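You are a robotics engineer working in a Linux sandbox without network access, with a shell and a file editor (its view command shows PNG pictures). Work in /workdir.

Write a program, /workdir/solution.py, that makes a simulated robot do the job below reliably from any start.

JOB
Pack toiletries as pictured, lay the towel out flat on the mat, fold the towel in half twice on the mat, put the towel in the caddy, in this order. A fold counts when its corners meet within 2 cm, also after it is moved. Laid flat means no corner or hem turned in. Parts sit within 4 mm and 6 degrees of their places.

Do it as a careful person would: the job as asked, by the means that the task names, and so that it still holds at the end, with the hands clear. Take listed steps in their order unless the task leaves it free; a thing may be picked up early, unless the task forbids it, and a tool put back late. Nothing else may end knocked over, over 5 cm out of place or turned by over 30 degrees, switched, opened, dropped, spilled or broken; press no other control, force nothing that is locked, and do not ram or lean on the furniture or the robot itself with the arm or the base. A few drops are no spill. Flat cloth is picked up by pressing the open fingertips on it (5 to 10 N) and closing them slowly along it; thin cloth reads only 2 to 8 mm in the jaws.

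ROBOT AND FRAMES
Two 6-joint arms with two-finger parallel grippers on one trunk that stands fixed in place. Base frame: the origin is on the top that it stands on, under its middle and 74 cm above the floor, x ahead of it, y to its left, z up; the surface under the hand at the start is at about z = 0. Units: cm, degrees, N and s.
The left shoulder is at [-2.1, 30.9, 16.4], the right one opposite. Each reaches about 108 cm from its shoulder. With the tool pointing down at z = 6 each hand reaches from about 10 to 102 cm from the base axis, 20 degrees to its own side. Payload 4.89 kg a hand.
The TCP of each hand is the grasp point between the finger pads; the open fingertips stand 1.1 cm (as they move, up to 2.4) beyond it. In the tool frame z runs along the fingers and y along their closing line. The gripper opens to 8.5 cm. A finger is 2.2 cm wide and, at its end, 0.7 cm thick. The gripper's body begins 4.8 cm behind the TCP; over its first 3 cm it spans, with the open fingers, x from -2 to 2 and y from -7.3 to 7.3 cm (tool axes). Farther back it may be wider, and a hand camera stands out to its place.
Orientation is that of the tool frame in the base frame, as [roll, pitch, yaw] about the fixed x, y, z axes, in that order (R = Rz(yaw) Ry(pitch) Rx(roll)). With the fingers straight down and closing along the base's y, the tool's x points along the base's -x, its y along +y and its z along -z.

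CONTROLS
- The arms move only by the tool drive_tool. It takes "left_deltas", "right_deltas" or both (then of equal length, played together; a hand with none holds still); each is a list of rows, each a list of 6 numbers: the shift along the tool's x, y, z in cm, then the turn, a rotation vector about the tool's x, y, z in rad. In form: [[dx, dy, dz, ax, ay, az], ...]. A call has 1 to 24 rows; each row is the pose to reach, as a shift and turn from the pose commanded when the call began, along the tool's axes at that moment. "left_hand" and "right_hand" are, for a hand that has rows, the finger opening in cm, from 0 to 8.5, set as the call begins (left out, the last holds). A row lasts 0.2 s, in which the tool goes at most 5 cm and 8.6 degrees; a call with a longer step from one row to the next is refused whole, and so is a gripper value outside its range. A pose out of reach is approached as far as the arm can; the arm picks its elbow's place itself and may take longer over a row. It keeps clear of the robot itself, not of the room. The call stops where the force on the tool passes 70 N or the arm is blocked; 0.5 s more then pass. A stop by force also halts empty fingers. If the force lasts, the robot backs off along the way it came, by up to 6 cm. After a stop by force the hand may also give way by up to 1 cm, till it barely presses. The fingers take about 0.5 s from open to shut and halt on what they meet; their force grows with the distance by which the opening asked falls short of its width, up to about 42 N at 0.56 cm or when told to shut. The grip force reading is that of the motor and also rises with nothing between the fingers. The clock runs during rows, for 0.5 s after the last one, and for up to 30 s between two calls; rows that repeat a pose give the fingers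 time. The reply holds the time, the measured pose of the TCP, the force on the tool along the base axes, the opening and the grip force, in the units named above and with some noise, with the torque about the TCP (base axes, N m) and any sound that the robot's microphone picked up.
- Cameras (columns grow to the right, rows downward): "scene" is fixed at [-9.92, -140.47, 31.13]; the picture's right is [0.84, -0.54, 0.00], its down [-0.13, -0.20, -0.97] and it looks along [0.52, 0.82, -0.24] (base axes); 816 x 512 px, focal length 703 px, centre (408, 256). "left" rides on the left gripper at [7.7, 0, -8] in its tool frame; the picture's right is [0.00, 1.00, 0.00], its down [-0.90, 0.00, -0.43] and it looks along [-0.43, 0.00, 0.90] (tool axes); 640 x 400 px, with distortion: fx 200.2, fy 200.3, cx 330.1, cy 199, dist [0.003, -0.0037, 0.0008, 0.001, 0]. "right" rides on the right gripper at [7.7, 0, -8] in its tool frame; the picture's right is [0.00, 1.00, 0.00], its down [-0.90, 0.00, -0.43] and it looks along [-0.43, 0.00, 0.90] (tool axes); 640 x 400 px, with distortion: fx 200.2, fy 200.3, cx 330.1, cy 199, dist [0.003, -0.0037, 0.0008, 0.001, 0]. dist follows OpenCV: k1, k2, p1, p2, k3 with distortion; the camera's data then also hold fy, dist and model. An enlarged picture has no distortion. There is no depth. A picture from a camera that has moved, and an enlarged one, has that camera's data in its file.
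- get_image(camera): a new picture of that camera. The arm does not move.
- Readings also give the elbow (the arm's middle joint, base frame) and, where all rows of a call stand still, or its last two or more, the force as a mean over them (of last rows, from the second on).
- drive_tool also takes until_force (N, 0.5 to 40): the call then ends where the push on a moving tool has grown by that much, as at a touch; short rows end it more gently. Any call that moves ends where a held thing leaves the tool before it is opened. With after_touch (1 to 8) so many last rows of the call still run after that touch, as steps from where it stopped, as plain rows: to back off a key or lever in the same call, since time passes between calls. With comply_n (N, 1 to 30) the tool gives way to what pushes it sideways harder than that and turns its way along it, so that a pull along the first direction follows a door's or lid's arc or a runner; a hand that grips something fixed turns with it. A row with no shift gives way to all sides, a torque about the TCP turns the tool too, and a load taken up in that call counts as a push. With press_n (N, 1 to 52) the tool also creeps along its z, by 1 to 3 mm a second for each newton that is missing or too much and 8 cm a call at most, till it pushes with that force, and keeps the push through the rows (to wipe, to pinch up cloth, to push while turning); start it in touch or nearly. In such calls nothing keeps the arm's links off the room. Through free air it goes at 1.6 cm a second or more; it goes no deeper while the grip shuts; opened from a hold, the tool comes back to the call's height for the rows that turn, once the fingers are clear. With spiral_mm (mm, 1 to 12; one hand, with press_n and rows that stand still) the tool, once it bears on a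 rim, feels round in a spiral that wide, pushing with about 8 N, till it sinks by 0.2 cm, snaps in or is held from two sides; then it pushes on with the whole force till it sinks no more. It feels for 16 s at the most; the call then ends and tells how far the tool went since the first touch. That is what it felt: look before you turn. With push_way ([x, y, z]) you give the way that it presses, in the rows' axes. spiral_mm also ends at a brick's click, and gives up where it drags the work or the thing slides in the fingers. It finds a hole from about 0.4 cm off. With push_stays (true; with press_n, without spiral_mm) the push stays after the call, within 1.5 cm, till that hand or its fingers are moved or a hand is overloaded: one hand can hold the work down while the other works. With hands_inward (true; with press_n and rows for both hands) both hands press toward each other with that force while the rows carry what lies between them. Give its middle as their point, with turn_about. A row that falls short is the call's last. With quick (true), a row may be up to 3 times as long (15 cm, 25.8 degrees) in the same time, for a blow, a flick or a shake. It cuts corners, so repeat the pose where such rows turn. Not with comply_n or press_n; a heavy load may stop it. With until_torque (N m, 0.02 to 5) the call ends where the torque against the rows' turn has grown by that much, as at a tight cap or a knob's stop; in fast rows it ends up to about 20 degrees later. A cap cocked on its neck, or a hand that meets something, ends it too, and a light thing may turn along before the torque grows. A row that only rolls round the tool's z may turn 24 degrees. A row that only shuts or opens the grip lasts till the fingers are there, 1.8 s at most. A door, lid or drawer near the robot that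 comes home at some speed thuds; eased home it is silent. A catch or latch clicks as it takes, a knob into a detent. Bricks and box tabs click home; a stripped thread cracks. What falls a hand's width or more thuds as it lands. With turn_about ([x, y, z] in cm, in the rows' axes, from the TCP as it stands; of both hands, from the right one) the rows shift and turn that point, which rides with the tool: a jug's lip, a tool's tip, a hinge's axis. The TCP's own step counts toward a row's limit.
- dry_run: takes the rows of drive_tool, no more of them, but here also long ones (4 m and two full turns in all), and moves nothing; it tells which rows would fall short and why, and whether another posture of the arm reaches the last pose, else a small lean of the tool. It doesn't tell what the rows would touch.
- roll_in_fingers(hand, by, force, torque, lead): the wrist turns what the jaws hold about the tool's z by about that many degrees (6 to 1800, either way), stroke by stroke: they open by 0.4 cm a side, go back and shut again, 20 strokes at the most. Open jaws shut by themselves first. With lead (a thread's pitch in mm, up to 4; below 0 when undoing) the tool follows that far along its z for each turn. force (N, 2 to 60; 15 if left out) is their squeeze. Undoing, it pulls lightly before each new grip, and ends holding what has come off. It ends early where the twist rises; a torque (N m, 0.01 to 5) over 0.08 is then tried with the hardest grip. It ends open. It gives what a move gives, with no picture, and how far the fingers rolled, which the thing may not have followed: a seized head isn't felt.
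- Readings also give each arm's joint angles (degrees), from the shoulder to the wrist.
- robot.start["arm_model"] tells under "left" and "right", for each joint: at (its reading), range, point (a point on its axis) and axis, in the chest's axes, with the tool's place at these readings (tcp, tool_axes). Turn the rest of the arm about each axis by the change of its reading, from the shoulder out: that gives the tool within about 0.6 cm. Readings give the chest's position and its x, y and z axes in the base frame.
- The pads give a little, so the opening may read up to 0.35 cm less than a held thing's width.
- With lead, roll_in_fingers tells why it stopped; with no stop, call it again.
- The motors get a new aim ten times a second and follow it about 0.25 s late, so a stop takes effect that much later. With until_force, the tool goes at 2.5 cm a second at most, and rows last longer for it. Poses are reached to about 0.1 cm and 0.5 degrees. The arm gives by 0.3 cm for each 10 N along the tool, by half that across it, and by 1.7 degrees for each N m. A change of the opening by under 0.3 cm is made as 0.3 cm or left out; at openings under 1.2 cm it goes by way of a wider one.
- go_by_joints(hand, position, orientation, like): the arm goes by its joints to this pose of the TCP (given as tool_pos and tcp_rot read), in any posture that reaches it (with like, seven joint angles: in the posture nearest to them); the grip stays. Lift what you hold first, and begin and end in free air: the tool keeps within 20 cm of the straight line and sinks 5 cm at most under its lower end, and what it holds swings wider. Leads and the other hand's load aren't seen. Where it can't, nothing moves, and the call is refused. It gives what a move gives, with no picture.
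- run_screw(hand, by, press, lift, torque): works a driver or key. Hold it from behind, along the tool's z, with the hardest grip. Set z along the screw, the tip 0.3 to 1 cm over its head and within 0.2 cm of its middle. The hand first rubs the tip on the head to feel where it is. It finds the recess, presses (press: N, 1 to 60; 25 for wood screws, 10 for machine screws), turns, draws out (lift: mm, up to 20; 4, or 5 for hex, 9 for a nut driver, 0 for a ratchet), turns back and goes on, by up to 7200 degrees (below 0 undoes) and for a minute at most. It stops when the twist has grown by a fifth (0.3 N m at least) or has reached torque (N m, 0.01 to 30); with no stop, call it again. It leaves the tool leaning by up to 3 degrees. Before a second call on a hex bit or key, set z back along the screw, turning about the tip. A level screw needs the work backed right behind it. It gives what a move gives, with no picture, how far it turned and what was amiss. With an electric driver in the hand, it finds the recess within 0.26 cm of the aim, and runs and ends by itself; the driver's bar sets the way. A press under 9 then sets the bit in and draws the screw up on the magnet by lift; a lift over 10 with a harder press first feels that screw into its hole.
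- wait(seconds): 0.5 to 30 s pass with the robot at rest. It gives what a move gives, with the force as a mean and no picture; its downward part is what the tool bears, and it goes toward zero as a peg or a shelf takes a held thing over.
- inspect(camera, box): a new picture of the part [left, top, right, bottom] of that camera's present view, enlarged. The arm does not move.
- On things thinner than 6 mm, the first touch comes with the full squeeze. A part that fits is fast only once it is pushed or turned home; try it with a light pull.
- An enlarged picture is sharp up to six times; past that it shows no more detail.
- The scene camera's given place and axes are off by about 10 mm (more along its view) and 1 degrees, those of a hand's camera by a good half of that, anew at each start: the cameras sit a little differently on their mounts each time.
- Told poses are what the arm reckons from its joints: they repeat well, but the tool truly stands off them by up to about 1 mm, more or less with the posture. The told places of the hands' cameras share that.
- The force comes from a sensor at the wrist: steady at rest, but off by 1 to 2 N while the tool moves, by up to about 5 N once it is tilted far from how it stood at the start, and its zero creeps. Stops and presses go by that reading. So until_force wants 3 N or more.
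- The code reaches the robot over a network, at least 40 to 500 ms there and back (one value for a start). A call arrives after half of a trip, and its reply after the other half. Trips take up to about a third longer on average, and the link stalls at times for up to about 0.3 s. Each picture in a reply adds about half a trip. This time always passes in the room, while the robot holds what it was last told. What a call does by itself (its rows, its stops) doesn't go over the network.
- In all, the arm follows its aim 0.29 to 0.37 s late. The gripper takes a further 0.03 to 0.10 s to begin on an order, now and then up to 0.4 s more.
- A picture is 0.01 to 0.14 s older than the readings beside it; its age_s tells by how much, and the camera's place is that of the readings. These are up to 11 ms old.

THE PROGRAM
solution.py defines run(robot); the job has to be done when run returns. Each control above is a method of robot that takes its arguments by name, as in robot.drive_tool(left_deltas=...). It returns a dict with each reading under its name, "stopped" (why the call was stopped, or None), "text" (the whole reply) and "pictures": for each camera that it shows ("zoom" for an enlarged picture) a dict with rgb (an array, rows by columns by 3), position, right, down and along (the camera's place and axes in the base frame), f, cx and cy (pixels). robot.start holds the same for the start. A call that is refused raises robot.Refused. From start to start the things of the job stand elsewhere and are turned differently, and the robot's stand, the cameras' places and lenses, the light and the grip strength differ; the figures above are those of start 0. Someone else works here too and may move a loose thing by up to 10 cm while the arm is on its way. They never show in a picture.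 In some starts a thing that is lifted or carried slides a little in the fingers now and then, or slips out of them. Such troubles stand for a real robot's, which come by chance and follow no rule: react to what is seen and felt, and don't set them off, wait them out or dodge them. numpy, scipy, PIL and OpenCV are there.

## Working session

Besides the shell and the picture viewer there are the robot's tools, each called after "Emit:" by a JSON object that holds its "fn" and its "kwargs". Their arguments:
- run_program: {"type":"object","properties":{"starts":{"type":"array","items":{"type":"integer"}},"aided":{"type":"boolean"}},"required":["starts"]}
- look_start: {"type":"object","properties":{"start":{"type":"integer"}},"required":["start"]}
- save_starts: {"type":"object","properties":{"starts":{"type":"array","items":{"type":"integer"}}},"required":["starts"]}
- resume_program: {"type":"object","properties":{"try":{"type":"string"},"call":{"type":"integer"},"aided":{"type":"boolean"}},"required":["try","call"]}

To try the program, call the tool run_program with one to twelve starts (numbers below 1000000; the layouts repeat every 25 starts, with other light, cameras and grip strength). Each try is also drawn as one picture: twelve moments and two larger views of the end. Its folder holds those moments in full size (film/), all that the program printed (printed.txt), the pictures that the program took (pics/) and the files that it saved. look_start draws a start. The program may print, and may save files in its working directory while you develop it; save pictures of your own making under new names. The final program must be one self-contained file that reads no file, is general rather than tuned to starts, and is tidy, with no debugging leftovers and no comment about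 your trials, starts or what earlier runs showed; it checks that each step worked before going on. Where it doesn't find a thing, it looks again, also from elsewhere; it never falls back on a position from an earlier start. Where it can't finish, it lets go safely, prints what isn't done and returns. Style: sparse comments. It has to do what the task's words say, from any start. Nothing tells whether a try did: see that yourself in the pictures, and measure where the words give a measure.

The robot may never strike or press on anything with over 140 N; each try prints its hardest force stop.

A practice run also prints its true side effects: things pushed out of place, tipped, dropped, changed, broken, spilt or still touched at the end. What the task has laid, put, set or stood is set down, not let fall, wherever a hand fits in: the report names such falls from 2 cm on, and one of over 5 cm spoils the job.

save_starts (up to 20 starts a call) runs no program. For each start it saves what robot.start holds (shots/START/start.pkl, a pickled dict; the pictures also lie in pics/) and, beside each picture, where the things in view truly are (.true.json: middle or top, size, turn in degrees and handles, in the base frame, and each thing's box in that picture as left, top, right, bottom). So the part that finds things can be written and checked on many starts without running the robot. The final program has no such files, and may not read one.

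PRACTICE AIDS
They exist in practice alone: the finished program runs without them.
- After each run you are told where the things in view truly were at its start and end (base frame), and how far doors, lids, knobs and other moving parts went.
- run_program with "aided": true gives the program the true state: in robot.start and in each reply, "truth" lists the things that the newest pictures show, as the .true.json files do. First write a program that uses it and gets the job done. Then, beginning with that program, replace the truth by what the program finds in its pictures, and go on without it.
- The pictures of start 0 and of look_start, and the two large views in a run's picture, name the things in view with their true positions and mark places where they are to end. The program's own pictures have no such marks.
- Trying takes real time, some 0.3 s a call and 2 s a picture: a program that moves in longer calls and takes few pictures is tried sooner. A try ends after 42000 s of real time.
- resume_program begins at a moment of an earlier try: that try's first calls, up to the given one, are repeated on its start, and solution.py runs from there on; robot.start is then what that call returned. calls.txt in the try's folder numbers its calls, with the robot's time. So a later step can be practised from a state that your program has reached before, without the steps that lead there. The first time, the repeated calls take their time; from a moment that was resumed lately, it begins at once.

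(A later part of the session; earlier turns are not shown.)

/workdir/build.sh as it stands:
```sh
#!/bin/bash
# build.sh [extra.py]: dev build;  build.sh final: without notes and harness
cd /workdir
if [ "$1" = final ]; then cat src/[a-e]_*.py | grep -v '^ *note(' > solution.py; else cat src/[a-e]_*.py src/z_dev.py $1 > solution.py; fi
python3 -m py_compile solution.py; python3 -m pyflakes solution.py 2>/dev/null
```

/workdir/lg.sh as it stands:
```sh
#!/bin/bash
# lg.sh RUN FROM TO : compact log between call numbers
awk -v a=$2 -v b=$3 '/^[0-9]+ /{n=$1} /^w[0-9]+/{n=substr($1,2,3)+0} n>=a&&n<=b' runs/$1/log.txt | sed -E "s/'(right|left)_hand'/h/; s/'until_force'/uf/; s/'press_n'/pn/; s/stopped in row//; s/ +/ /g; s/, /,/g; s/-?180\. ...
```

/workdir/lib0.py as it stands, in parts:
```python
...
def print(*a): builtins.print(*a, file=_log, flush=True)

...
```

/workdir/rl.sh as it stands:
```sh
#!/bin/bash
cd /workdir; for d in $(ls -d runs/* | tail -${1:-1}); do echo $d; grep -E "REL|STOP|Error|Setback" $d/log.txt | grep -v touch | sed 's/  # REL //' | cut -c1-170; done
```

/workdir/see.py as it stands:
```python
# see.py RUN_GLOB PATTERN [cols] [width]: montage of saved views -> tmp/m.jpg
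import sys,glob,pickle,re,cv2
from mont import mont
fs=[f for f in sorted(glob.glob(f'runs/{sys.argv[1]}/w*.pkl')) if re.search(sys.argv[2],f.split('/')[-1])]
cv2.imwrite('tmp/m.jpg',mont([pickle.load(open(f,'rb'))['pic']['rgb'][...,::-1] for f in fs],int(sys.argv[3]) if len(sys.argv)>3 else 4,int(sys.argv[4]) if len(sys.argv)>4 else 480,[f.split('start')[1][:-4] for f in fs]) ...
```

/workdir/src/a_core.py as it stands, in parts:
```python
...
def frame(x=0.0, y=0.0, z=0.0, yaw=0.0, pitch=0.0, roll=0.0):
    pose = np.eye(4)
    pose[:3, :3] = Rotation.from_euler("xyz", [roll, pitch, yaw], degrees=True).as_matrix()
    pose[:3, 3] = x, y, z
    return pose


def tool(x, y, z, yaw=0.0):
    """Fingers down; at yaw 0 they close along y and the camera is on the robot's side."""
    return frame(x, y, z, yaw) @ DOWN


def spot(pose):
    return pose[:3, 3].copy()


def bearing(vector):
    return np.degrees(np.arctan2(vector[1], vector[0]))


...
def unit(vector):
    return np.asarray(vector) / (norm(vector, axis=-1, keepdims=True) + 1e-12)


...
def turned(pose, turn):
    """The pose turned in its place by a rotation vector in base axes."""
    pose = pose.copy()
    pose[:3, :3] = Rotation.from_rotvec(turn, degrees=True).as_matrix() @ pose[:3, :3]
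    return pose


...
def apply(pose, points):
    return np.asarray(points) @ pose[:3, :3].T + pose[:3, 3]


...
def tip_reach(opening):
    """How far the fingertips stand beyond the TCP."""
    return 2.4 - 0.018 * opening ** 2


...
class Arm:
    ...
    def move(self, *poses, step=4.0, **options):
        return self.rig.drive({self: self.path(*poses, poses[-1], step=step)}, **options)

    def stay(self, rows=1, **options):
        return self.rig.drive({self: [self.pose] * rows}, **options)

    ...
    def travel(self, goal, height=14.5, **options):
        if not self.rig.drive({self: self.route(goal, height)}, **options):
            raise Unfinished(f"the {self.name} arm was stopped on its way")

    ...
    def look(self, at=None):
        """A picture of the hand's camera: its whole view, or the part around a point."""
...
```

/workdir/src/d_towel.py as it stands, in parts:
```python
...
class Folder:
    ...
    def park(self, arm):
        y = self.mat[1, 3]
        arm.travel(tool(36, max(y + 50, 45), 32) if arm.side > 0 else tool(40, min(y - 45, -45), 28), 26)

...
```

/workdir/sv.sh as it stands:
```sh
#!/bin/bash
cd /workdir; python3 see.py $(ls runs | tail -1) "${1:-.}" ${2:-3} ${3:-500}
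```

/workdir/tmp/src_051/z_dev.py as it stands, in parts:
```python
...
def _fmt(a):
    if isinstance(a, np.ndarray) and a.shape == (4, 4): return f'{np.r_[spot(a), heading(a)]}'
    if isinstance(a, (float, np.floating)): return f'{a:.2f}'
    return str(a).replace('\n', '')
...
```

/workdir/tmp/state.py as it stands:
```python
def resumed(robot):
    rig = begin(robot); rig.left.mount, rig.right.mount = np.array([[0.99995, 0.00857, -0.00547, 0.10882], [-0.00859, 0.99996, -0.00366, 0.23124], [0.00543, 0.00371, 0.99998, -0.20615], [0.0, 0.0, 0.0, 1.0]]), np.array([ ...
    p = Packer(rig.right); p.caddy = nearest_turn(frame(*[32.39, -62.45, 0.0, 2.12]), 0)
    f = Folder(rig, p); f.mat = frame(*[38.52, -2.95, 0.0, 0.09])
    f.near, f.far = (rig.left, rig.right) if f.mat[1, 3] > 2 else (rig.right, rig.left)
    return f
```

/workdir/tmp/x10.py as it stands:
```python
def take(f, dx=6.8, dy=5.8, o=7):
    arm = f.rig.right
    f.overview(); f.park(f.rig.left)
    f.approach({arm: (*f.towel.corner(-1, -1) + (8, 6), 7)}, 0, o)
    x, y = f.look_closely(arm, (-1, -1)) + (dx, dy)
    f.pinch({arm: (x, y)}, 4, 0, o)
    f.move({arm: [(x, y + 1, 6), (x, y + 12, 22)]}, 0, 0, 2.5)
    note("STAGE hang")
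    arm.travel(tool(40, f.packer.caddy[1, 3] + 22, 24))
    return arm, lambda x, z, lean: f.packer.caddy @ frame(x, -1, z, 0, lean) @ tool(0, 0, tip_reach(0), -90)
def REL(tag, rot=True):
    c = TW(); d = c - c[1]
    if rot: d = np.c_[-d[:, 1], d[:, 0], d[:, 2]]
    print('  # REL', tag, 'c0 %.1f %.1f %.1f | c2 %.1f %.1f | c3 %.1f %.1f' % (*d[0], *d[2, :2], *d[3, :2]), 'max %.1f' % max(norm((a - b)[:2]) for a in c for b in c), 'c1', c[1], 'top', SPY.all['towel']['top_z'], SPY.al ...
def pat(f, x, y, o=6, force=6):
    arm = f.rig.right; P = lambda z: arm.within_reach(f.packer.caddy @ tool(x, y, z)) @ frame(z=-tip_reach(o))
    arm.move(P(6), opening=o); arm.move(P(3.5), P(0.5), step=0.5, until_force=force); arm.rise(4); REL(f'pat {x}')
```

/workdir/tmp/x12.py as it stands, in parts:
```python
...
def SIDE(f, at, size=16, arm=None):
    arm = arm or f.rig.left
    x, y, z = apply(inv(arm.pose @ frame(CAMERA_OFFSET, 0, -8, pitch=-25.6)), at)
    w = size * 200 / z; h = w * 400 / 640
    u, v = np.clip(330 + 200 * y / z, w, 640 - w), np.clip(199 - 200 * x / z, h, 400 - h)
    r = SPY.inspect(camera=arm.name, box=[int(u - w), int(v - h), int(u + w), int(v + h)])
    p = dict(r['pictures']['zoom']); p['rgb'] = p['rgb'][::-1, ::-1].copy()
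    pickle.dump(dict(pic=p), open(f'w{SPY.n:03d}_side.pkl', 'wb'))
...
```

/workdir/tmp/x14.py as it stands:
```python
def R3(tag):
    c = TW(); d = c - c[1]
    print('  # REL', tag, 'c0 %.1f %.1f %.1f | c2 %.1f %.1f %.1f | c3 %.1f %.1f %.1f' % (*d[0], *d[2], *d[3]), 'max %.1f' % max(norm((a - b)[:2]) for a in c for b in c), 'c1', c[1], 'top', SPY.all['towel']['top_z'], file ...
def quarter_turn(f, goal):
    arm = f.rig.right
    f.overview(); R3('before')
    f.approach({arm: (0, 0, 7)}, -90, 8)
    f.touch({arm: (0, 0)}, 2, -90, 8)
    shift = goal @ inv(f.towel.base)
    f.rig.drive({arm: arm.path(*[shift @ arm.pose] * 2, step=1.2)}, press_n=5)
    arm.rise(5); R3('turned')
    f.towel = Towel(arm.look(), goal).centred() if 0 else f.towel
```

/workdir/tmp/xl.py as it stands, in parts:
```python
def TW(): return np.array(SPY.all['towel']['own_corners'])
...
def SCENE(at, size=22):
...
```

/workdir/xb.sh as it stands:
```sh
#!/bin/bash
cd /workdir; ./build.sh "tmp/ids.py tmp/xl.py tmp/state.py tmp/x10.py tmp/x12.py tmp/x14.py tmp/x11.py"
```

```bash
cd /workdir && cat > tmp/kin.py <<'E'
# offline UR kinematics: ik(side,pose)->(q,capsules); gap(capsA,capsB); room(caps,maty,caddyx)
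import numpy as np,sys
exec(open('/workdir/src/a_core.py').read())
def ik(side,T):
    b=np.array([6,42*side,16.38]); z=T[:3,2]; w=T[:3,3]-24.2*z; d=(w-b)[:2]; r=norm(d)
    if r<13: return None
    az=np.arctan2(d[1],d[0])+side*np.arcsin(12.7/r); u=np.array([np.cos(az),np.sin(az),0]); n=-side*np.array([-u[1],u[0],0])
    a5=unit(np.cross(n,z))*side
    w2=w-10*a5; w1=w2-12.7*n; X,Z=(w1-b)@u,(w1-b)[2]; D=np.hypot(X,Z)
    if D>81.6: return None
    el=np.arccos((D*D-42.5**2-39.2**2)/(2*42.5*39.2)); sh=np.arctan2(Z,X)+np.arccos((D*D+42.5**2-39.2**2)/(2*42.5*D))
    e=b+42.5*(np.cos(sh)*u+[0,0,np.sin(sh)])
    j2=90-np.degrees(sh); j3=np.degrees(el); j4=j2+j3+np.degrees(np.arctan2(a5[2],a5@u))
    j6=np.degrees(np.arctan2(np.cross(a5,-T[:3,0])@z,a5@-T[:3,0]))*-side
    q=np.array([-side*np.degrees(az),j2,j3,j4,np.degrees(np.arccos(n@z)),j6])
    P=lambda *p:apply(T,p)
    caps=dict(base=(b*[1,1,0],b,7),shoulder=(b,b+15*n,6.5),upper=(b+13.8*n,e+13.8*n,5.5),elbow=(e,e+15*n,6.5),fore=(e,w1,4.5),w1=(w1-2*n,w2,4.5),w2=(w2-2*a5,w,4.5),w3=(w-2*z,P(0,0,-9),4.5),fing=(P(0,-4.5,-5.5),P(0,4.5,-5.5),2.3),cam=(P(7.7,-2,-9.5),P(7.7,2,-9.5),3))
    return q,caps
S=np.linspace(0,1,14)[:,None]
pts=lambda c:c[0]+S*(c[1]-c[0])
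def gap(A,B):
    return min((round(norm(pts(a)[:,None]-pts(b),axis=2).min()-a[2]-b[2],1),i,j) for i,a in A.items() for j,b in B.items())
def room(A,my,cx=33):
    out=[]
    for k,c in A.items():
        if k in('base','shoulder','fing'):continue
        p=pts(c); box=lambda lo,hi,p=p:norm(np.maximum(np.maximum(np.array(lo)-p,p-hi),0),axis=1).min()-c[2]
        card=apply(inv(frame(55,0,0,0,-54)),p)
        out+=[(p[:,2].min()-c[2],k,'table'),(77-p[:,0].max()-c[2],k,'wall'),(box((0,my-70,-1),(33,my-28,0),card),k,'card'),(box((42,my+32,0),(52,my+55,15)),k,'trap'),(box((cx+11,my-67,0),(cx+14.5,my-62.5,10.4)),k,'bottle')]
    m=min(out); return round(m[0],1),m[1],m[2]
E
cat > tmp/k1.py <<'E'
exec(open('tmp/kin.py').read()); np.set_printoptions(precision=0,suppress=True)
print(ik(1,tool(47.25,-4.71,29.2))[0],ik(-1,tool(20.82,-91.21,27.18))[0])
R=ik(-1,frame(48.35,-7.9,5.21,90.1,.3,-124.7)); L=ik(1,frame(35.9,-5.59,20.56,-179.9,18.8,-180)); print('blocked at',gap(R[1],L[1]))
for my in (-33,-3,7,17,22):
  for phi in (-120,-90,-60,-30,0):
    best=None
    for x in (30,36,42,48):
      for dy in (-20,-12,-4,4,12):
        E=frame(x,my+dy,0,phi)
        c=apply(E,(-23,0,0))
        if not(20<c[0]<56 and c[1]<my+25): continue
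        for ll in (-15,-30):
         for ly in (0,180):
          L=ik(1,E@frame(-6,0,2,0,ll)@tool(0,0,2,ly)); Rs=[ik(-1,E@frame(a,0,z,0,l)@tool(-2.7,0,2,-90)) for a,z,l in((5,2,55),(-2.8,1.6,65))]
          if L is None or any(r is None for r in Rs) or abs(L[0][5])>172 or abs(Rs[1][0][5])>172: continue
          g=[min(gap(r[1],L[1]) for r in Rs),min(room(r[1],my) for r in Rs+[L])]; sc=min(g[0][0],g[1][0]+2)
          if best is None or sc>best[0]: best=(sc,x,dy,ll,ly,[(float(a),b,c) for a,b,c in g],Rs[1][0],L[0])
    print(my,phi,*(best or [None]))
E
python3 tmp/k1.py
```

```text
[37. 16. 79. 95. 90. 37.] [-88.   2.  99. 101.  90. -88.]
blocked at (np.float64(1.9), 'elbow', 'w3')
-33 -120 5.7 36 -20 -30 0 [(5.7, 'fing', 'w3'), (4.1, 'cam', 'table')] [-76.  11. 141.  95.  51. 112.] [ 55.  68.  37. 119.  63. -62.]
-33 -90 5.7 36 -12 -30 0 [(5.7, 'fing', 'w3'), (4.1, 'cam', 'table')] [-57.  14. 135.  88.  60. 105.] [ 56.  50.  76. 152.  74. -30.]
-33 -60 5.7 36 4 -30 0 [(5.7, 'fing', 'w3'), (4.1, 'cam', 'table')] [-24.  17. 131.  88.  58. 107.] [ 57.  35. 108. 173.  88.  -3.]
-33 -30 5.7 42 12 -30 0 [(5.7, 'fing', 'w3'), (4.1, 'cam', 'table')] [ -2.  31. 107.  76.  65. 103.] [ 57.  34. 110. 171. 103.  24.]
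-33 0 -0.10000000000000009 48 -12 -15 0 [(0.5, 'upper', 'w2'), (-2.1, 'w3', 'wall')] [-15.  39.  92.  66. 103.  84.] [ 63.  80.   7.  94. 103.  63.]
-3 -120 5.7 36 -20 -30 0 [(5.7, 'fing', 'w3'), (4.1, 'cam', 'table')] [-34.  37. 173. 202.  25. 171.] [ 39.  34. 101. 140.  60. -80.]
-3 -90 5.7 30 -20 -30 0 [(5.7, 'fing', 'w3'), (4.1, 'cam', 'table')] [-34.  -2. 159. 107.  41. 122.] [ 48.  28. 119. 171.  71. -38.]
-3 -60 5.7 36 -20 -30 0 [(5.7, 'fing', 'w3'), (4.1, 'cam', 'table')] [-16.  17. 132.  92.  51. 112.] [ 53.  31. 117. 178.  87.  -6.]
-3 -30 5.7 42 -4 -30 0 [(5.7, 'fing', 'w3'), (4.1, 'cam', 'table')] [ 13.  35. 100.  77.  52. 111.] [ 47.  23. 132. 184.  98.  15.]
-3 0 -0.10000000000000009 48 -20 -15 0 [(3.1, 'fing', 'w3'), (-2.1, 'w3', 'wall')] [ 6. 42. 86. 63. 85. 92.] [ 56.  41.  84. 134. 102.  55.]
7 -120 4.2 36 -20 -30 0 [(5.7, 'fing', 'w3'), (2.2, 'w2', 'table')] [  -2.   56.  159.  261.   37. -129.] [ 31.  26. 114. 141.  60. -89.]
7 -90 5.7 30 -20 -30 0 [(5.7, 'fing', 'w3'), (4.1, 'cam', 'table')] [ -9.  15. 162. 160.  26. 160.] [ 39.  20. 134. 174.  67. -47.]
7 -60 5.7 36 -20 -30 0 [(5.7, 'fing', 'w3'), (4.1, 'cam', 'table')] [ -1.  19. 132. 102.  39. 125.] [ 45.  23. 132. 185.  83. -13.]
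7 -30 5.7 42 -4 -30 0 [(5.7, 'fing', 'w3'), (4.1, 'cam', 'table')] [ 22.  40.  92.  79.  44. 118.] [ 35.  17. 145. 192.  93.   5.]
7 0 -0.10000000000000009 48 -20 -15 0 [(3.1, 'fing', 'w3'), (-2.1, 'w3', 'wall')] [14. 46. 79. 60. 77. 96.] [ 50.  32. 101. 143. 101.  49.]
17 -120 2.5 42 -20 -15 0 [(3.1, 'fing', 'w3'), (0.5, 'w2', 'table')] [  18.   47.  140.  245.   53. -111.] [ 25.  22. 115. 135.  75. -95.]
17 -90 5.7 30 -20 -30 0 [(5.7, 'fing', 'w3'), (4.1, 'cam', 'table')] [  14.   40.  152.  220.   29. -149.] [ 26.  10. 146. 171.  63. -61.]
17 -60 5.7 36 -20 -30 0 [(5.7, 'fing', 'w3'), (4.1, 'cam', 'table')] [ 12.  24. 129. 120.  30. 143.] [ 33.  16. 146. 189.  77. -24.]
17 -30 5.7 42 -4 -30 0 [(5.7, 'fing', 'w3'), (4.0, 'w1', 'card')] [ 30.  46.  81.  80.  38. 126.] [ 17.  11. 158. 198.  84. -11.]
17 0 -0.6000000000000001 48 -4 -15 0 [(3.1, 'fing', 'w3'), (-2.6, 'w1', 'wall')] [ 33.  66.  38.  43.  61. 105.] [ 27.  11. 136. 161.  97.  26.]
22 -120 2.2 42 -20 -15 0 [(3.1, 'fing', 'w3'), (0.2, 'w2', 'table')] [  26.   47.  134.  241.   60. -106.] [  20.   18.  119.  135.   75. -100.]
22 -90 5.7 42 -20 -30 0 [(5.7, 'fing', 'w3'), (4.0, 'w1', 'bottle')] [  17.   41.  132.  204.   30. -144.] [ 12.  14. 136. 158.  61. -76.]
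22 -60 5.7 36 -20 -30 0 [(5.7, 'fing', 'w3'), (4.1, 'cam', 'table')] [ 19.  28. 126. 130.  27. 155.] [ 25.  11. 152. 189.  73. -31.]
22 -30 5.7 42 12 -30 0 [(5.7, 'fing', 'w3'), (4.1, 'cam', 'table')] [ 43.  65.  45.  77.  30. 143.] [-45. -26. 169. 152.  61. -73.]
22 0 -1.4 48 -20 -15 0 [(3.1, 'fing', 'w3'), (-3.4, 'w1', 'card')] [ 26.  55.  60.  53.  67. 102.] [ 39.  20. 123. 154.  99.  38.]
```

```bash
cd /workdir && cat > tmp/k1.py <<'E'
exec(open('tmp/kin.py').read()); np.set_printoptions(precision=0,suppress=True)
for phi,x,dy in ((-55,40,-12),):
  for my in (-33,-3,7,17,22):
    E=frame(x,max(my+dy,-30),0,phi)
    L=ik(1,E@frame(-6,0,2,0,-25)@tool(0,0,2)); Rs=[ik(-1,E@frame(a,0,z,0,l)@tool(-2.7,0,2,-90)) for a,z,l in((5,2,55),(-2.8,1.6,65),(-10,26,20))]
    g=[min(gap({k:v for k,v in r[1].items() if k not in('fing','cam','w3')},L[1]) for r in Rs[:2]),min(room({k:v for k,v in r[1].items() if k not in('cam','w3')},my) for r in Rs+[L])]
    print(my,[(float(a),b,c) for a,b,c in g],Rs[1][0],L[0])
for cx,cy in((26.9,-92),(34.6,-92),(32,-62),(35,-51),(36,-42),(36.5,-37)):
  for a,z,l in ((4,3,45),(4,3,35),(-12,24,20),(-14,20,30)):
    r=ik(-1,frame(cx+a,cy+1,z,0,l)@tool(0,0,2.4,-90)); g=room(r[1],cy+59,cx); print(cx,cy,a,z,l,r[0],float(g[0]),*g[1:],end=' | ')
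  print()
E
python3 tmp/k1.py
cat > tmp/x11.py <<'E'
def dev_run(robot):
    f = resumed(robot); arm = f.rig.right; L = f.rig.left; my = f.mat[1, 3]
    E = frame(40, max(my - 12, -30), 0, -55)
    quarter_turn(f, E @ frame(-11, 0, 0, 90))
    E = E @ frame(apply(inv(E), TW())[:, 0].max())
    Q = lambda x, z, lean, o: E @ frame(x, 0, z, 0, lean) @ tool(-o / 2, 0, tip_reach(o), -90)
    arm.travel(Q(6, 2, 55, 5.5), 12, opening=5.5)
    P = lambda z, o=8: E @ frame(-6, 0, z + 0.3, 0, -25) @ tool(0, 0, tip_reach(o))
    L.travel(P(6), 20, opening=8); L.move(P(3.2)); L.move(P(0), step=0.4, until_force=3.5)
    L.stay(2, opening=4.8, press_n=6); R3(f'arched {L.opening}'); arm.look(); SCENE(spot(E), 14)
    arm.move(Q(1, 1.0, 57, 5.5)); arm.look()
    arm.move(Q(-1.5, 1.0, 57, 5.5), Q(-2.8, 1.6, 65, 5.5), step=0.5); R3('in'); arm.look(); L.look(); SCENE(spot(E), 14)
E
./xb.sh
```

```text
-33 [(11.0, 'upper', 'w2'), (3.6, 'w1', 'trap')] [-22.  22. 122.  84.  60. 106.] [ 56.  37. 100. 162.  90.   1.]
-3 [(20.3, 'w2', 'w3'), (7.3, 'w2', 'card')] [ -2.  23. 123.  93.  44. 119.] [ 46.  25. 123. 173.  86.  -8.]
7 [(20.7, 'w2', 'w3'), (7.3, 'w2', 'card')] [ 10.  27. 120. 104.  35. 132.] [ 36.  17. 137. 178.  82. -18.]
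17 [(21.2, 'w2', 'w3'), (7.3, 'w2', 'card')] [ 21.  32. 114. 118.  29. 149.] [ 21.   9. 149. 179.  76. -31.]
22 [(21.4, 'w2', 'w3'), (7.3, 'w2', 'card')] [ 26.  36. 110. 126.  27. 159.] [ 12.   4. 154. 176.  73. -40.]
26.9 -92 4 3 45 [-59.  36.  93. 102. 127.  40.] 0.0 w3 bottle | 26.9 -92 4 3 35 [-62.  31.  98. 111. 120.  33.] 0.4 w3 bottle | 26.9 -92 -12 24 20 [-84.   3. 100. 102. 110.   6.] 10.9 upper table | 26.9 -92 -14 20 30 [-81.   7. 105. 107. 120.  10.] 10.9 upper table | 
34.6 -92 4 3 45 [-54.  42.  81.  92. 125.  46.] 0.0 w3 bottle | 34.6 -92 4 3 35 [-56.  37.  87. 103. 119.  39.] 0.4 w3 bottle | 34.6 -92 -12 24 20 [-76.   8.  95.  98. 109.  15.] 10.9 upper table | 34.6 -92 -14 20 30 [-73.  11.  99. 101. 119.  19.] 10.9 upper table | 
32 -62 4 3 45 [-35.  21. 114.  96. 114.  63.] 0.0 w3 bottle | 32 -62 4 3 35 [-38.  15. 120. 106. 111.  58.] 0.4 w3 bottle | 32 -62 -12 24 20 [-65. -31. 124.  84. 108.  27.] 10.9 upper table | 32 -62 -14 20 30 [-61. -26. 129.  87. 116.  33.] 10.9 upper table | 
35 -51 4 3 45 [-23.  21. 113.  92. 106.  73.] 0.0 w3 bottle | 35 -51 4 3 35 [-24.  15. 120. 102. 104.  70.] 0.4 w3 bottle | 35 -51 -12 24 20 [-45. -36. 125.  75. 104.  47.] 10.9 upper table | 35 -51 -14 20 30 [-41. -30. 129.  76. 109.  53.] 10.9 upper table | 
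36 -42 4 3 45 [-13.  22. 112.  89.  99.  81.] 0.0 w3 bottle | 36 -42 4 3 35 [-14.  15. 119.  99.  98.  79.] 0.4 w3 bottle | 36 -42 -12 24 20 [-26. -36. 124.  70.  99.  66.] 10.9 upper table | 36 -42 -14 20 30 [-24. -30. 128.  70. 102.  69.] 10.9 upper table | 
36.5 -37 4 3 45 [ -7.  23. 110.  88.  95.  85.] 0.0 w3 bottle | 36.5 -37 4 3 35 [ -8.  16. 117.  98.  94.  84.] 0.4 w3 bottle | 36.5 -37 -12 24 20 [-14. -33. 123.  70.  95.  76.] 10.9 upper table | 36.5 -37 -14 20 30 [-13. -28. 127.  70.  97.  78.] 10.9 upper table | 
```

Emit:
{"fn": "resume_program", "kwargs": {"try": "052_start2", "call": 197, "aided": true}}

```text
start 2: the program ran to its end; ended at 435 s after 22 calls; force stops 0; side effects: striped towel is still touched; picture: runs/056_start2/film.png
truly, at the start (base frame, cm): caddy middle [32.4, -62.6, 1.6], turned -88.0 degrees; soap dish middle [29.8, -39.4, 1.3], turned -90.0 degrees; pink soap middle [38.3, -39.4, 1.6], turned -85.0 degrees; travel shampoo middle [44.3, -47.5, 5.1], turned 0.0 degrees; soap dish lid middle [46.6, -39.4, 1.5], turned -90.0 degrees; shampoo cap middle [33.3, -47.5, 1.3], turned 90.0 degrees; towel middle [38.0, 10.5, 0.4], its own corners [[29.3, 35.7, 0.7], [20.0, -7.4, 0.4], [46.8, -14.0, 0.4], [54.9, 29.1, 1.0]], 100% lying open; mat top [38.5, -3.0, 0.2], turned -90.0 degrees; caddy top [27.7, -62.7, 0.4], turned -88.0 degrees
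truly, at the end (base frame, cm): caddy middle [32.4, -62.7, 1.6], turned -88.0 degrees; travel shampoo middle [45.4, -68.1, 5.1], turned -88.0 degrees; shampoo cap middle [45.4, -68.1, 9.5], turned 110.0 degrees; towel middle [34.0, -6.1, 1.6], its own corners [[34.7, -16.6, 2.3], [35.6, -17.0, 0.4], [36.4, -17.6, 1.3], [35.9, -17.3, 1.9]], 23% lying open; mat top [38.5, -3.0, 0.2], turned -90.0 degrees; white toiletry tray middle [38.3, -41.9, 0.6], turned -90.0 degrees
```

```bash
cd /workdir && ./lg.sh $(ls runs | tail -1) 9 40 230 | grep -v "^ = \|^w"; ./sv.sh 'scene|dev' 2>&1 | tail -1
```

```text
9 dev_run r t=419.3 p=[43.23,-19.49,5.31] r=[-125.0,0.3,35.2] F=[-1.0,2.1,1.2] o=5.53 g=0.2 {h: 5.5} 
10 dev_run l t=424.4 p=[36.02,-9.31,7.44] r=[180.0,25.1,124.9] F=[0.0,-0.2,1.9] o=8.07 g=0.1 {h: 8.0} 
11 dev_run l t=425.6 p=[36.0,-9.24,4.67] r=[180.0,25.1,124.9] F=[-0.6,-0.4,1.6] o=8.07 g=0.1 
12 dev_run l t=427.6 p=[36.04,-9.33,3.14] r=[-179.9,25.1,124.9] F=[-0.2,0.1,4.3] o=8.07 g=0.5 {uf: 3.5} STOP row 7 (left hand): touch 
13 dev_run l t=429.5 p=[36.04,-9.29,3.68] r=[-179.7,25.4,125.5] F=[0.0,-2.2,8.8] o=4.64 g=2.9 {pn: 6,h: 4.8} 
 # REL arched 4.64 c0 -0.7 0.6 2.0 | c2 0.3 -0.8 0.5 | c3 0.3 -0.4 1.1 max 1.7 c1 [ 35.1 -17.2 0.5] top 4.6
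17 dev_run r t=431.3 p=[40.38,-15.5,4.37] r=[-123.1,0.3,34.8] F=[-1.3,1.5,0.2] o=5.53 g=0.0 
19 dev_run r t=434.0 p=[38.56,-12.8,4.88] r=[-115.0,-0.5,35.3] F=[-0.9,1.9,1.4] o=5.53 g=0.2 
 # REL in c0 -0.9 0.4 1.9 | c2 0.8 -0.6 0.9 | c3 0.3 -0.3 1.5 max 2.0 c1 [ 35.6 -17. 0.4] top 5.5
6
```

View /workdir/tmp/m.jpg

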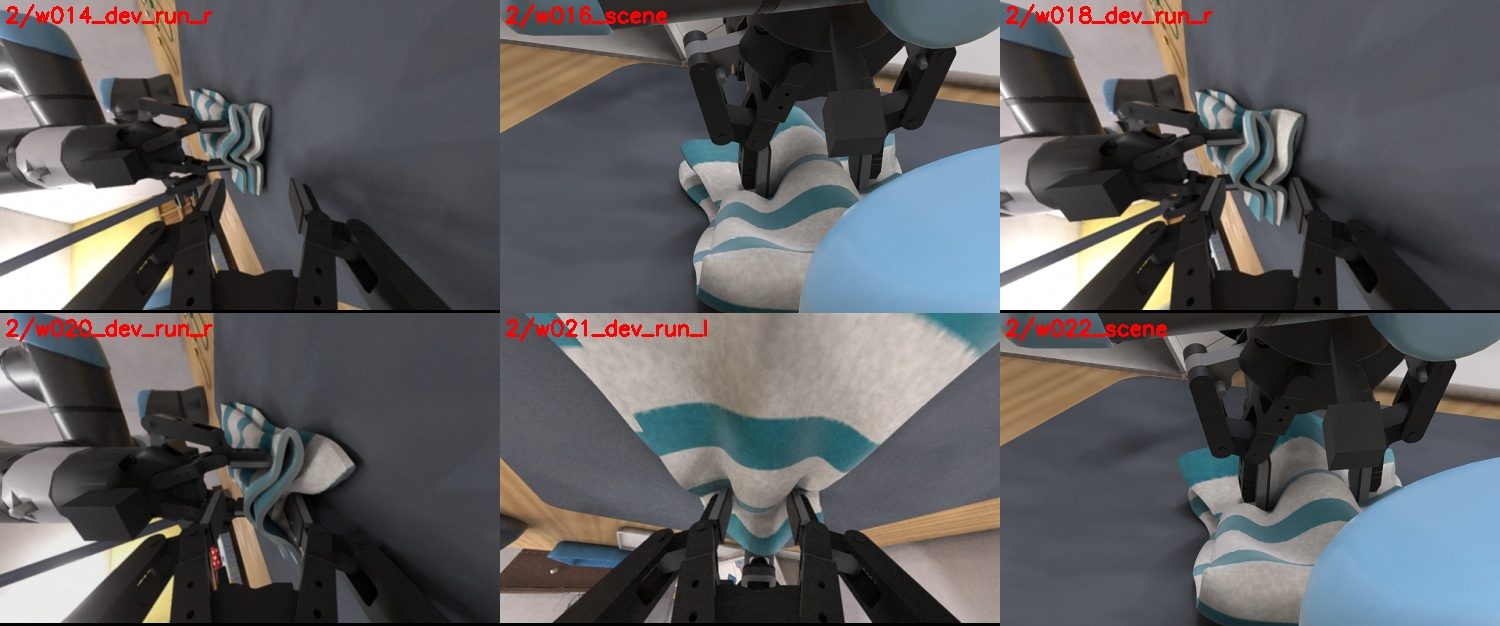

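```bash
cd /workdir && cat >> tmp/x14.py <<'E'
def JAW(arm):
    r = SPY.inspect(camera=arm.name, box=[170, 110, 490, 310]); p = dict(r['pictures']['zoom'])
    pickle.dump(dict(pic=p), open(f'w{SPY.n:03d}_jaw.pkl', 'wb'))
def R4(tag, F):
    """offsets in the mat convention (x ahead, y toward crease); F has x out of the open end"""
    c = apply(inv(F @ frame(yaw=90)), TW()); d = c - c[1]
    print('  # REL', tag, 'c0 %.1f %.1f %.1f | c2 %.1f %.1f %.1f | c3 %.1f %.1f %.1f' % (*d[0], *d[2], *d[3]), 'max %.1f' % max(norm((a - b)[:2]) for a in c for b in c), 'c1', apply(inv(F), TW()[1]).round(1), 'top', SPY.all['towel']['top_z'], file=_log, flush=True)
def scoop(f, inset=5, shut=4.4, depth=3.2, side=0, pics=False):
    arm = f.rig.right; L = f.rig.left; my = f.mat[1, 3]
    E = frame(40, max(my - 12, -32), 0, -55)
    quarter_turn(f, E @ frame(-11, 0, 0, 90))
    E = E @ frame(apply(inv(E), TW())[:, 0].max(), side)
    Q = lambda x, z, lean, o: E @ frame(x, 0, z, 0, lean) @ tool(-o / 2, 0, tip_reach(o), -90)
    arm.travel(Q(6, 2, 55, 5.5), 12, opening=5.5)
    P = lambda z, o=8: E @ frame(-inset, 0, z + 0.3, 0, -25) @ tool(0, 0, tip_reach(o))
    L.travel(P(6), 20, opening=8); L.move(P(3.2)); L.move(P(0), step=0.4, until_force=3.5)
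    L.stay(2, opening=shut, press_n=6); R4(f'arched {L.opening}', E)
    arm.move(Q(1, 1.0, 57, 5.5)); pics and JAW(arm)
    arm.move(Q(-2, 1.0, 57, 5.5), step=0.5); R4('in', E); pics and JAW(arm)
    L.stay(2, opening=8, press_n=5); R4('opened', E); pics and JAW(arm)
    arm.move(Q(-depth, 1.6, 65, 5.5), step=0.5); R4('deep', E); pics and JAW(arm)
    L.move(L.pose @ frame(z=-6))
    for o in (4.5, 3.5, 2.5, 0): arm.move(Q(-depth, 1.6, 65, max(o, 1.5)), opening=o)
    R4(f'shut {arm.opening}', E); pics and JAW(arm)
    f.park(L)
    return arm, E, Q
E
cat > tmp/x11.py <<'E'
def dev_run(robot):
    f = resumed(robot); my = f.mat[1, 3]
    arm, E, Q = scoop(f, pics=True)
    arm.move(Q(-6, 10, 40, 1.5), Q(-16, 25, 20, 1.5), step=2); R4('hang', E)
    F = frame(40, my - 8, -0.2)
    B = lambda x, z, lean, o=1.5: F @ frame(x, 1, z, 0, lean) @ tool(-o / 2, 0, tip_reach(o), -90)
    arm.travel(B(-12, 24, 20), 20)
    f.rig.left.travel(turned(tool(33, my + 17, 12, -90), (-45, 0, 0)), 24, opening=8.5)
    S = lambda z=5: SIDE(f, apply(F, (-4, 2, z)), 22)
    S(12)
    arm.move(B(-12, 19, 20), B(-3, 13, 30), step=1.2); S(8)
    arm.move(B(2, 7, 40), B(3.5, 3.3, 42), step=1.2); S(); R4('laid', F)
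    arm.move(B(3.5, 3.3, 42, 4.5), opening=4.5); S()
    arm.move(B(9, 6, 42, 4.5), step=0.6); S(); R4('end', F)
E
./xb.sh
```

```text
(no output)
```

Emit:
{"fn": "resume_program", "kwargs": {"try": "052_start2", "call": 197, "aided": true}}

```text
start 2: the program ran to its end; ended at 472 s after 40 calls; force stops 0; side effects: none; picture: runs/057_start2/film.png
truly, at the start (base frame, cm): caddy middle [32.4, -62.6, 1.6], turned -88.0 degrees; soap dish middle [29.8, -39.4, 1.3], turned -90.0 degrees; pink soap middle [38.3, -39.4, 1.6], turned -85.0 degrees; travel shampoo middle [44.3, -47.5, 5.1], turned 0.0 degrees; soap dish lid middle [46.6, -39.4, 1.5], turned -90.0 degrees; shampoo cap middle [33.3, -47.5, 1.3], turned 90.0 degrees; towel middle [38.0, 10.5, 0.4], its own corners [[29.3, 35.7, 0.7], [20.0, -7.4, 0.4], [46.8, -14.0, 0.4], [54.9, 29.1, 1.0]], 100% lying open; mat top [38.5, -3.0, 0.2], turned -90.0 degrees; caddy top [27.7, -62.7, 0.4], turned -88.0 degrees
truly, at the end (base frame, cm): caddy middle [32.4, -62.7, 1.6], turned -88.0 degrees; travel shampoo middle [45.4, -68.1, 5.1], turned -88.0 degrees; soap dish lid middle [45.1, -58.5, 2.6], turned -88.0 degrees; shampoo cap middle [45.4, -68.1, 9.5], turned 110.0 degrees; towel middle [35.8, -10.4, 1.4], its own corners [[45.0, -16.8, 2.3], [46.2, -16.4, 0.4], [47.4, -16.7, 1.1], [45.8, -16.5, 1.6]], 27% lying open; mat top [38.5, -3.0, 0.2], turned -90.0 degrees; mosquito trap middle [46.3, 34.9, 6.8], turned -85.0 degrees; yellow lead middle [22.5, 40.3, 0.2]; green lead middle [32.0, 43.8, 0.2]; white toiletry tray middle [38.3, -41.9, 0.6], turned -90.0 degrees; emergency lantern middle [47.3, 46.4, 7.5], turned -90.0 degrees; yellow small plug middle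 [24.7, 54.2, 0.6], turned 0.0 degrees; yellow wide plug middle [20.3, 54.2, 0.5], turned 0.0 degrees; caddy leaflet middle [64.6, -52.0, 13.3], turned -90.0 degrees
```

```bash
cd /workdir && ./rl.sh; ./sv.sh 'jaw|side' 5 320 2>&1 | tail -1
```

```text
runs/057_start2
before c0 0.0 0.5 2.3 | c2 -0.1 -0.7 0.6 | c3 0.1 -0.4 1.2 max 1.2 c1 [ 29.5 -21.3   0.4] top 3.4
turned c0 -0.4 0.5 2.3 | c2 0.4 -0.7 0.6 | c3 0.4 -0.3 1.2 max 1.4 c1 [ 33.8 -17.9   0.4] top 3.3
arched 4.4 c0 -0.1 0.8 1.8 | c2 -0.2 -0.7 0.6 | c3 0.1 -0.4 1.2 max 1.6 c1 [-0.4 -4.8  0.5] top 5.1
in c0 -0.8 0.8 1.8 | c2 -0.7 -0.7 0.6 | c3 -0.5 -0.3 1.2 max 1.5 c1 [-0.5 -4.2  0.4] top 5.3
opened c0 -1.0 0.5 2.3 | c2 -1.0 -0.9 0.7 | c3 -0.7 -0.6 1.2 max 1.4 c1 [-1.  -5.4  0.4] top 4.3
deep c0 -1.4 0.3 2.9 | c2 -1.5 -1.0 1.7 | c3 -1.1 -0.7 2.2 max 1.8 c1 [-1.2 -4.8  0.4] top 5.0
shut 0.95 c0 -2.0 0.3 2.4 | c2 -1.7 -1.2 0.7 | c3 -1.6 -0.9 1.3 max 2.1 c1 [-1.4 -4.6  0.4] top 4.1
hang c0 -6.5 3.7 5.4 | c2 -6.1 0.6 5.1 | c3 -6.3 1.8 5.2 max 7.4 c1 [-12.5  -0.1  22. ] top 28.2
laid c0 -3.2 1.4 4.2 | c2 -2.7 -1.1 3.4 | c3 -2.9 0.3 3.4 max 3.5 c1 [ 5.7 -2.6  0.7] top 5.8
end c0 -0.4 1.2 1.9 | c2 -0.3 -1.2 0.7 | c3 -0.1 0.4 1.2 max 2.4 c1 [ 6.2 -5.4  0.6] top 3.8
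10
```

View /workdir/tmp/m.jpg

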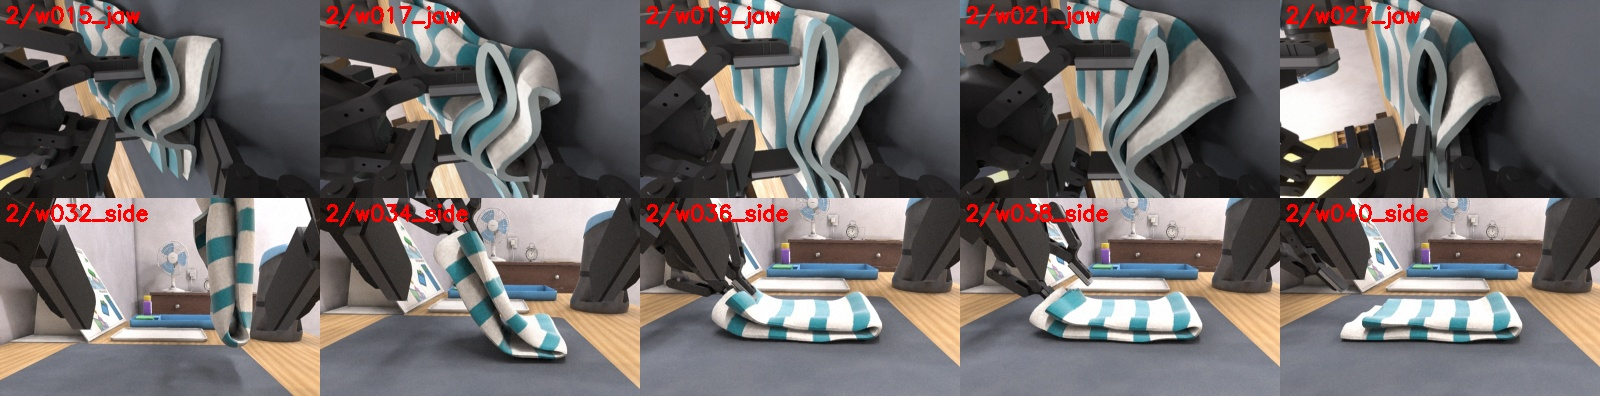

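```bash
cd /workdir; cat >> tmp/x14.py <<'E'
def offs(F):
    c = apply(inv(F @ frame(yaw=90)), TW()); return (c - c[1])[[0, 2, 3], :2]
def true_end(E):
    c = TW(); mid = np.array(SPY.all['towel']['centre'])
    a = bearing(c.mean(0) - mid) + 32.5
    F = frame(*mid[:2], 0, a); p = apply(inv(F), c)
    return F @ frame(p[:, 0].max(), p[:, 1].mean() + 6.9)
def cycle(f, E0, pick=50, inset=5, shut=4.4, depth=2.6, side=0, lay=42, land=20, pics=False, enter=62):
    arm = f.rig.right; L = f.rig.left
    E = true_end(E0) @ frame(0, side); before = offs(E)
    Q = lambda x, z, lean, o, F=E: F @ frame(x, 0, z, 0, lean) @ tool(-o / 2, 0, tip_reach(o), -90)
    arm.travel(Q(5, 2, enter, 5.5), 8, opening=5.5)
    P = lambda z, o=8: E @ frame(-inset, 0, z + 0.3, 0, -25) @ tool(0, 0, tip_reach(o))
    L.travel(P(6), 20, opening=8); L.move(P(3.2)); L.move(P(0), step=0.4, until_force=3.5)
    L.stay(2, opening=shut, press_n=6)
    arm.move(Q(1, 1.0, enter, 5.5)); pics and JAW(arm)
    arm.move(Q(-depth, 1.0, enter, 5.5), step=0.5); pics and JAW(arm)
    L.stay(2, opening=8, press_n=5); L.move(L.pose @ frame(z=-6)); f.park(L); mid = offs(E)
    for o in (5.5, 4, 2.5, 0): arm.move(Q(-depth, 1.2, pick, max(o, 1.5)), opening=o)
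    o = arm.opening; pics and JAW(arm)
    arm.move(Q(-6, 10, 35, 1.5), Q(-16, 25, 20, 1.5), step=2); flare = norm(TW()[1] - TW()[2]), norm(TW()[0] - TW()[3])
    B = lambda x, z, lean, o=1.5: Q(x - 6, z - 0.2, lean, o, E0)
    arm.move(B(-12, 24, land), B(-12, 19, land), B(-3, 13, 30), B(2, 7, lay - 2), B(3.5, 3.3, lay), step=1.2)
    arm.move(B(3.5, 3.3, lay, 4.5), opening=4.5)
    arm.move(B(9, 6, lay, 4.5), step=0.6)
    En = true_end(E0); after = offs(En); fm = lambda a: ''.join('(%.1f %.1f)' % tuple(v) for v in a)
    print(f'  # REL p{pick} s{side} l{lay}/{land} o{o} fl %.1f %.1f' % flare, 'in', fm(mid - before), 'shift', fm(after - before), 'now', fm(after), _fmt(inv(E0) @ En), file=_log, flush=True)
E
cat > tmp/x11.py <<'E'
def dev_run(robot):
    f = resumed(robot); my = f.mat[1, 3]
    E = frame(40, max(my - 12, -32), 0, -55)
    quarter_turn(f, E @ frame(-11, 0, 0, 90))
    for k, pick in enumerate((50, 35, 35, 62, 20, 50)): cycle(f, E, pick, pics=k < 2)
E
./xb.sh; sed -i 's/cut -c1-170/cut -c1-230/' rl.sh
```

```text
(no output)
```

Emit:
{"fn": "resume_program", "kwargs": {"try": "052_start2", "call": 197, "aided": true}}

```text
start 2: the program crashed; ended at 460 s after 30 calls; force stops 0; side effects: none; picture: runs/058_start2/film.png
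truly, at the start (base frame, cm): caddy middle [32.4, -62.6, 1.6], turned -88.0 degrees; soap dish middle [29.8, -39.4, 1.3], turned -90.0 degrees; pink soap middle [38.3, -39.4, 1.6], turned -85.0 degrees; travel shampoo middle [44.3, -47.5, 5.1], turned 0.0 degrees; soap dish lid middle [46.6, -39.4, 1.5], turned -90.0 degrees; shampoo cap middle [33.3, -47.5, 1.3], turned 90.0 degrees; towel middle [38.0, 10.5, 0.4], its own corners [[29.3, 35.7, 0.7], [20.0, -7.4, 0.4], [46.8, -14.0, 0.4], [54.9, 29.1, 1.0]], 100% lying open; mat top [38.5, -3.0, 0.2], turned -90.0 degrees; caddy top [27.7, -62.7, 0.4], turned -88.0 degrees
truly, at the end (base frame, cm): caddy middle [32.4, -62.7, 1.6], turned -88.0 degrees; towel middle [30.5, -1.7, 3.0], its own corners [[21.4, -1.5, 2.1], [31.2, -13.2, 0.5], [24.5, -3.9, 5.7], [23.2, -3.2, 4.6]], 19% lying open; mat top [38.5, -3.0, 0.2], turned -90.0 degrees; white toiletry tray middle [38.3, -41.9, 0.6], turned -90.0 degrees; emergency lantern middle [47.3, 46.4, 7.5], turned -90.0 degrees; mosquito trap middle [46.3, 34.9, 6.8], turned -85.0 degrees; wifi router middle [48.1, 57.8, 7.3], turned -90.0 degrees; green lead middle [32.0, 43.8, 0.2]; green small plug middle [34.2, 58.5, 0.5], turned 0.0 degrees; yellow small plug middle [24.7, 54.2, 0.6], turned 0.0 degrees; green wide plug middle [29.8, 58.7, 0.5], turned 0.0 degrees; yellow lead middle [22.5, 40.3, 0.2]; yellow wide plug middle [20.3, 54.2, 0.5], turned 0.0 degrees; charging chart middle [63.8, 69.0, 18.7], turned -90.0 degrees
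Traceback (most recent call last):
  File "solution.py", line 1214, in run
    try: (globals().get('dev_run') or _plain_run)(SPY)
         ~~~~~~~~~~~~~~~~~~~~~~~~~~~~~~~~~~~~~~~~^^^^^
  File "solution.py", line 1495, in dev_run
    for k, pick in enumerate((50, 35, 35, 62, 20, 50)): cycle(f, E, pick, pics=k < 2)
                                                        ~~~~~^^^^^^^^^^^^^^^^^^^^^^^^
  File "solution.py", line 1475, in cycle
    arm.travel(Q(5, 2, enter, 5.5), 8, opening=5.5)
    ~~~~~~~~~~^^^^^^^^^^^^^^^^^^^^^^^^^^^^^^^^^^^^^
  File "solution.py", line 218, in travel
    raise Unfinished(f"the {self.name} arm was stopped on its way")
<run_path>.Unfinished: the right arm was stopped on its way
```

```bash
cd /workdir && ./rl.sh; ./sv.sh 'jaw|side' 3 400 2>&1 | tail -1
```

```text
runs/058_start2
before c0 0.0 0.5 2.3 | c2 -0.1 -0.7 0.6 | c3 0.1 -0.4 1.2 max 1.2 c1 [ 29.5 -21.3   0.4] top 3.4
turned c0 -0.4 0.4 2.3 | c2 0.4 -0.7 0.6 | c3 0.4 -0.4 1.2 max 1.4 c1 [ 33.8 -17.9   0.4] top 3.3
p50 s0 l42/20 o1.09 fl 6.3 1.8 in (-1.0 -0.2)(-1.0 -0.2)(-0.8 -0.1) shift (-13.5 6.4)(-9.7 6.8)(-11.4 6.7) now (-13.6 7.0)(-9.8 6.0)(-11.3 6.1) [ -7.97  -7.14   0.   -57.85]
3
```

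View /workdir/tmp/m.jpg

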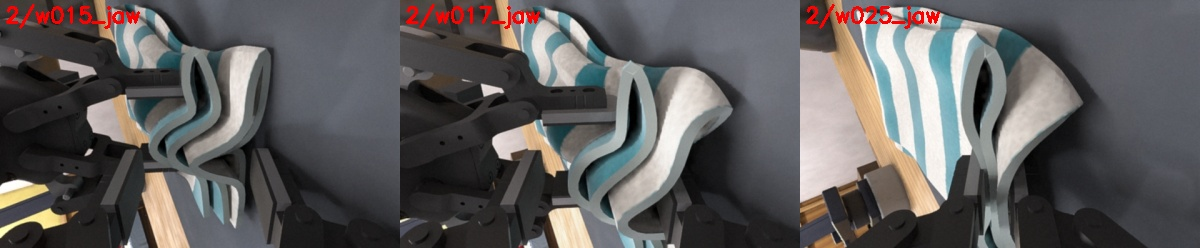

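```bash
cd /workdir && ./lg.sh 058_start2 24 29 260
```

```text
24 cycle r t=446.6 p=[39.31,-13.7,3.34] r=[-130.3,-0.1,33.5] F=[-1.7,2.5,1.6] o=1.09 g=39.8 {h: 0.0} 
 = towel [[33.9,-17.6,3.1],[35.1,-17.0,0.4],[34.5,-18.7,1.3],[34.7,-18.2,1.9]] 4.1 0.27
26 cycle r t=450.6 p=[31.59,-2.21,26.72] r=[-158.8,-0.1,33.6] F=[-0.8,1.2,-0.6] o=1.04 g=39.2 ['right hand out of reach,approached as far as the arm can: row 15 (row 15: joint 6 at its end (1 is at the shoulder); short by 1.0 cm and 1.0 degrees)']
 = towel [[25.3,-4.7,27.5],[31.5,-6.4,21.4],[27.3,-8.1,25.8],[26.2,-6.2,27.2]] 27.7 0.08
27 cycle r t=451.8 p=[31.07,-1.7,26.58] r=[-159.0,0.0,34.5] F=[-0.7,0.7,-0.4] o=1.04 g=39.9 ['right hand out of reach,approached as far as the arm can: row 2 (row 2: joint 6 at its end (1 is at the shoulder); short by 1.1 cm and 1.0 degrees)']
 = towel [[24.9,-4.5,27.4],[31.1,-5.9,21.2],[26.8,-7.6,25.7],[25.8,-5.9,27.0]] 27.6 0.09
28 cycle r t=454.1 p=[38.52,-12.59,6.08] r=[-137.8,0.0,35.2] F=[-0.8,2.0,1.5] o=4.56 g=0.0 {h: 4.5} 
 = towel [[21.4,-1.5,2.1],[31.2,-13.2,0.5],[24.5,-3.9,5.7],[23.2,-3.2,4.6]] 8.8 0.19
29 cycle r t=457.3 p=[41.46,-17.18,8.86] r=[-137.9,0.0,35.2] F=[-1.2,1.0,0.7] o=4.56 g=0.1 
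 # REL p50 s0 l42/20 o1.09 fl 6.3 1.8 in (-1.0 -0.2)(-1.0 -0.2)(-0.8 -0.1) shift (-13.5 6.4)(-9.7 6.8)(-11.4 6.7) now (-13.6 7.0)(-9.8 6.0)(-11.3 6.1) [ -7.97 -7.14 0. -57.85]
```

```bash
cd /workdir && sed -i 's/E = frame(40, max(my - 12, -32), 0, -55)/E = frame(42, my - 8, 0, -35)/; s/pics=k < 2/pics=False/' tmp/x11.py; ./xb.sh
```

```text
(no output)
```

Emit:
{"fn": "resume_program", "kwargs": {"try": "052_start2", "call": 197, "aided": true}}

```text
start 2: the program ran to its end; ended at 688 s after 122 calls; force stops 0; side effects: none; picture: runs/059_start2/film.png
truly, at the start (base frame, cm): caddy middle [32.4, -62.6, 1.6], turned -88.0 degrees; soap dish middle [29.8, -39.4, 1.3], turned -90.0 degrees; pink soap middle [38.3, -39.4, 1.6], turned -85.0 degrees; travel shampoo middle [44.3, -47.5, 5.1], turned 0.0 degrees; soap dish lid middle [46.6, -39.4, 1.5], turned -90.0 degrees; shampoo cap middle [33.3, -47.5, 1.3], turned 90.0 degrees; towel middle [38.0, 10.5, 0.4], its own corners [[29.3, 35.7, 0.7], [20.0, -7.4, 0.4], [46.8, -14.0, 0.4], [54.9, 29.1, 1.0]], 100% lying open; mat top [38.5, -3.0, 0.2], turned -90.0 degrees; caddy top [27.7, -62.7, 0.4], turned -88.0 degrees
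truly, at the end (base frame, cm): caddy middle [32.4, -62.7, 1.6], turned -88.0 degrees; towel middle [32.3, -4.0, 1.4], its own corners [[34.5, -15.1, 1.7], [38.0, -15.5, 0.5], [40.2, -16.0, 1.2], [33.9, -14.0, 1.2]], 30% lying open; mat top [38.5, -3.0, 0.2], turned -90.0 degrees; emergency lantern middle [47.3, 46.4, 7.5], turned -90.0 degrees; white toiletry tray middle [38.3, -41.9, 0.6], turned -90.0 degrees; mosquito trap middle [46.3, 34.9, 6.8], turned -85.0 degrees; wifi router middle [48.1, 57.8, 7.3], turned -90.0 degrees; green lead middle [32.0, 43.8, 0.2]; green small plug middle [34.2, 58.5, 0.5], turned 0.0 degrees; yellow small plug middle [24.7, 54.2, 0.6], turned 0.0 degrees; green wide plug middle [29.8, 58.7, 0.5], turned 0.0 degrees; yellow lead middle [22.5, 40.3, 0.2]; yellow wide plug middle [20.3, 54.2, 0.5], turned 0.0 degrees; charging chart middle [63.8, 69.0, 18.7], turned -90.0 degrees
```

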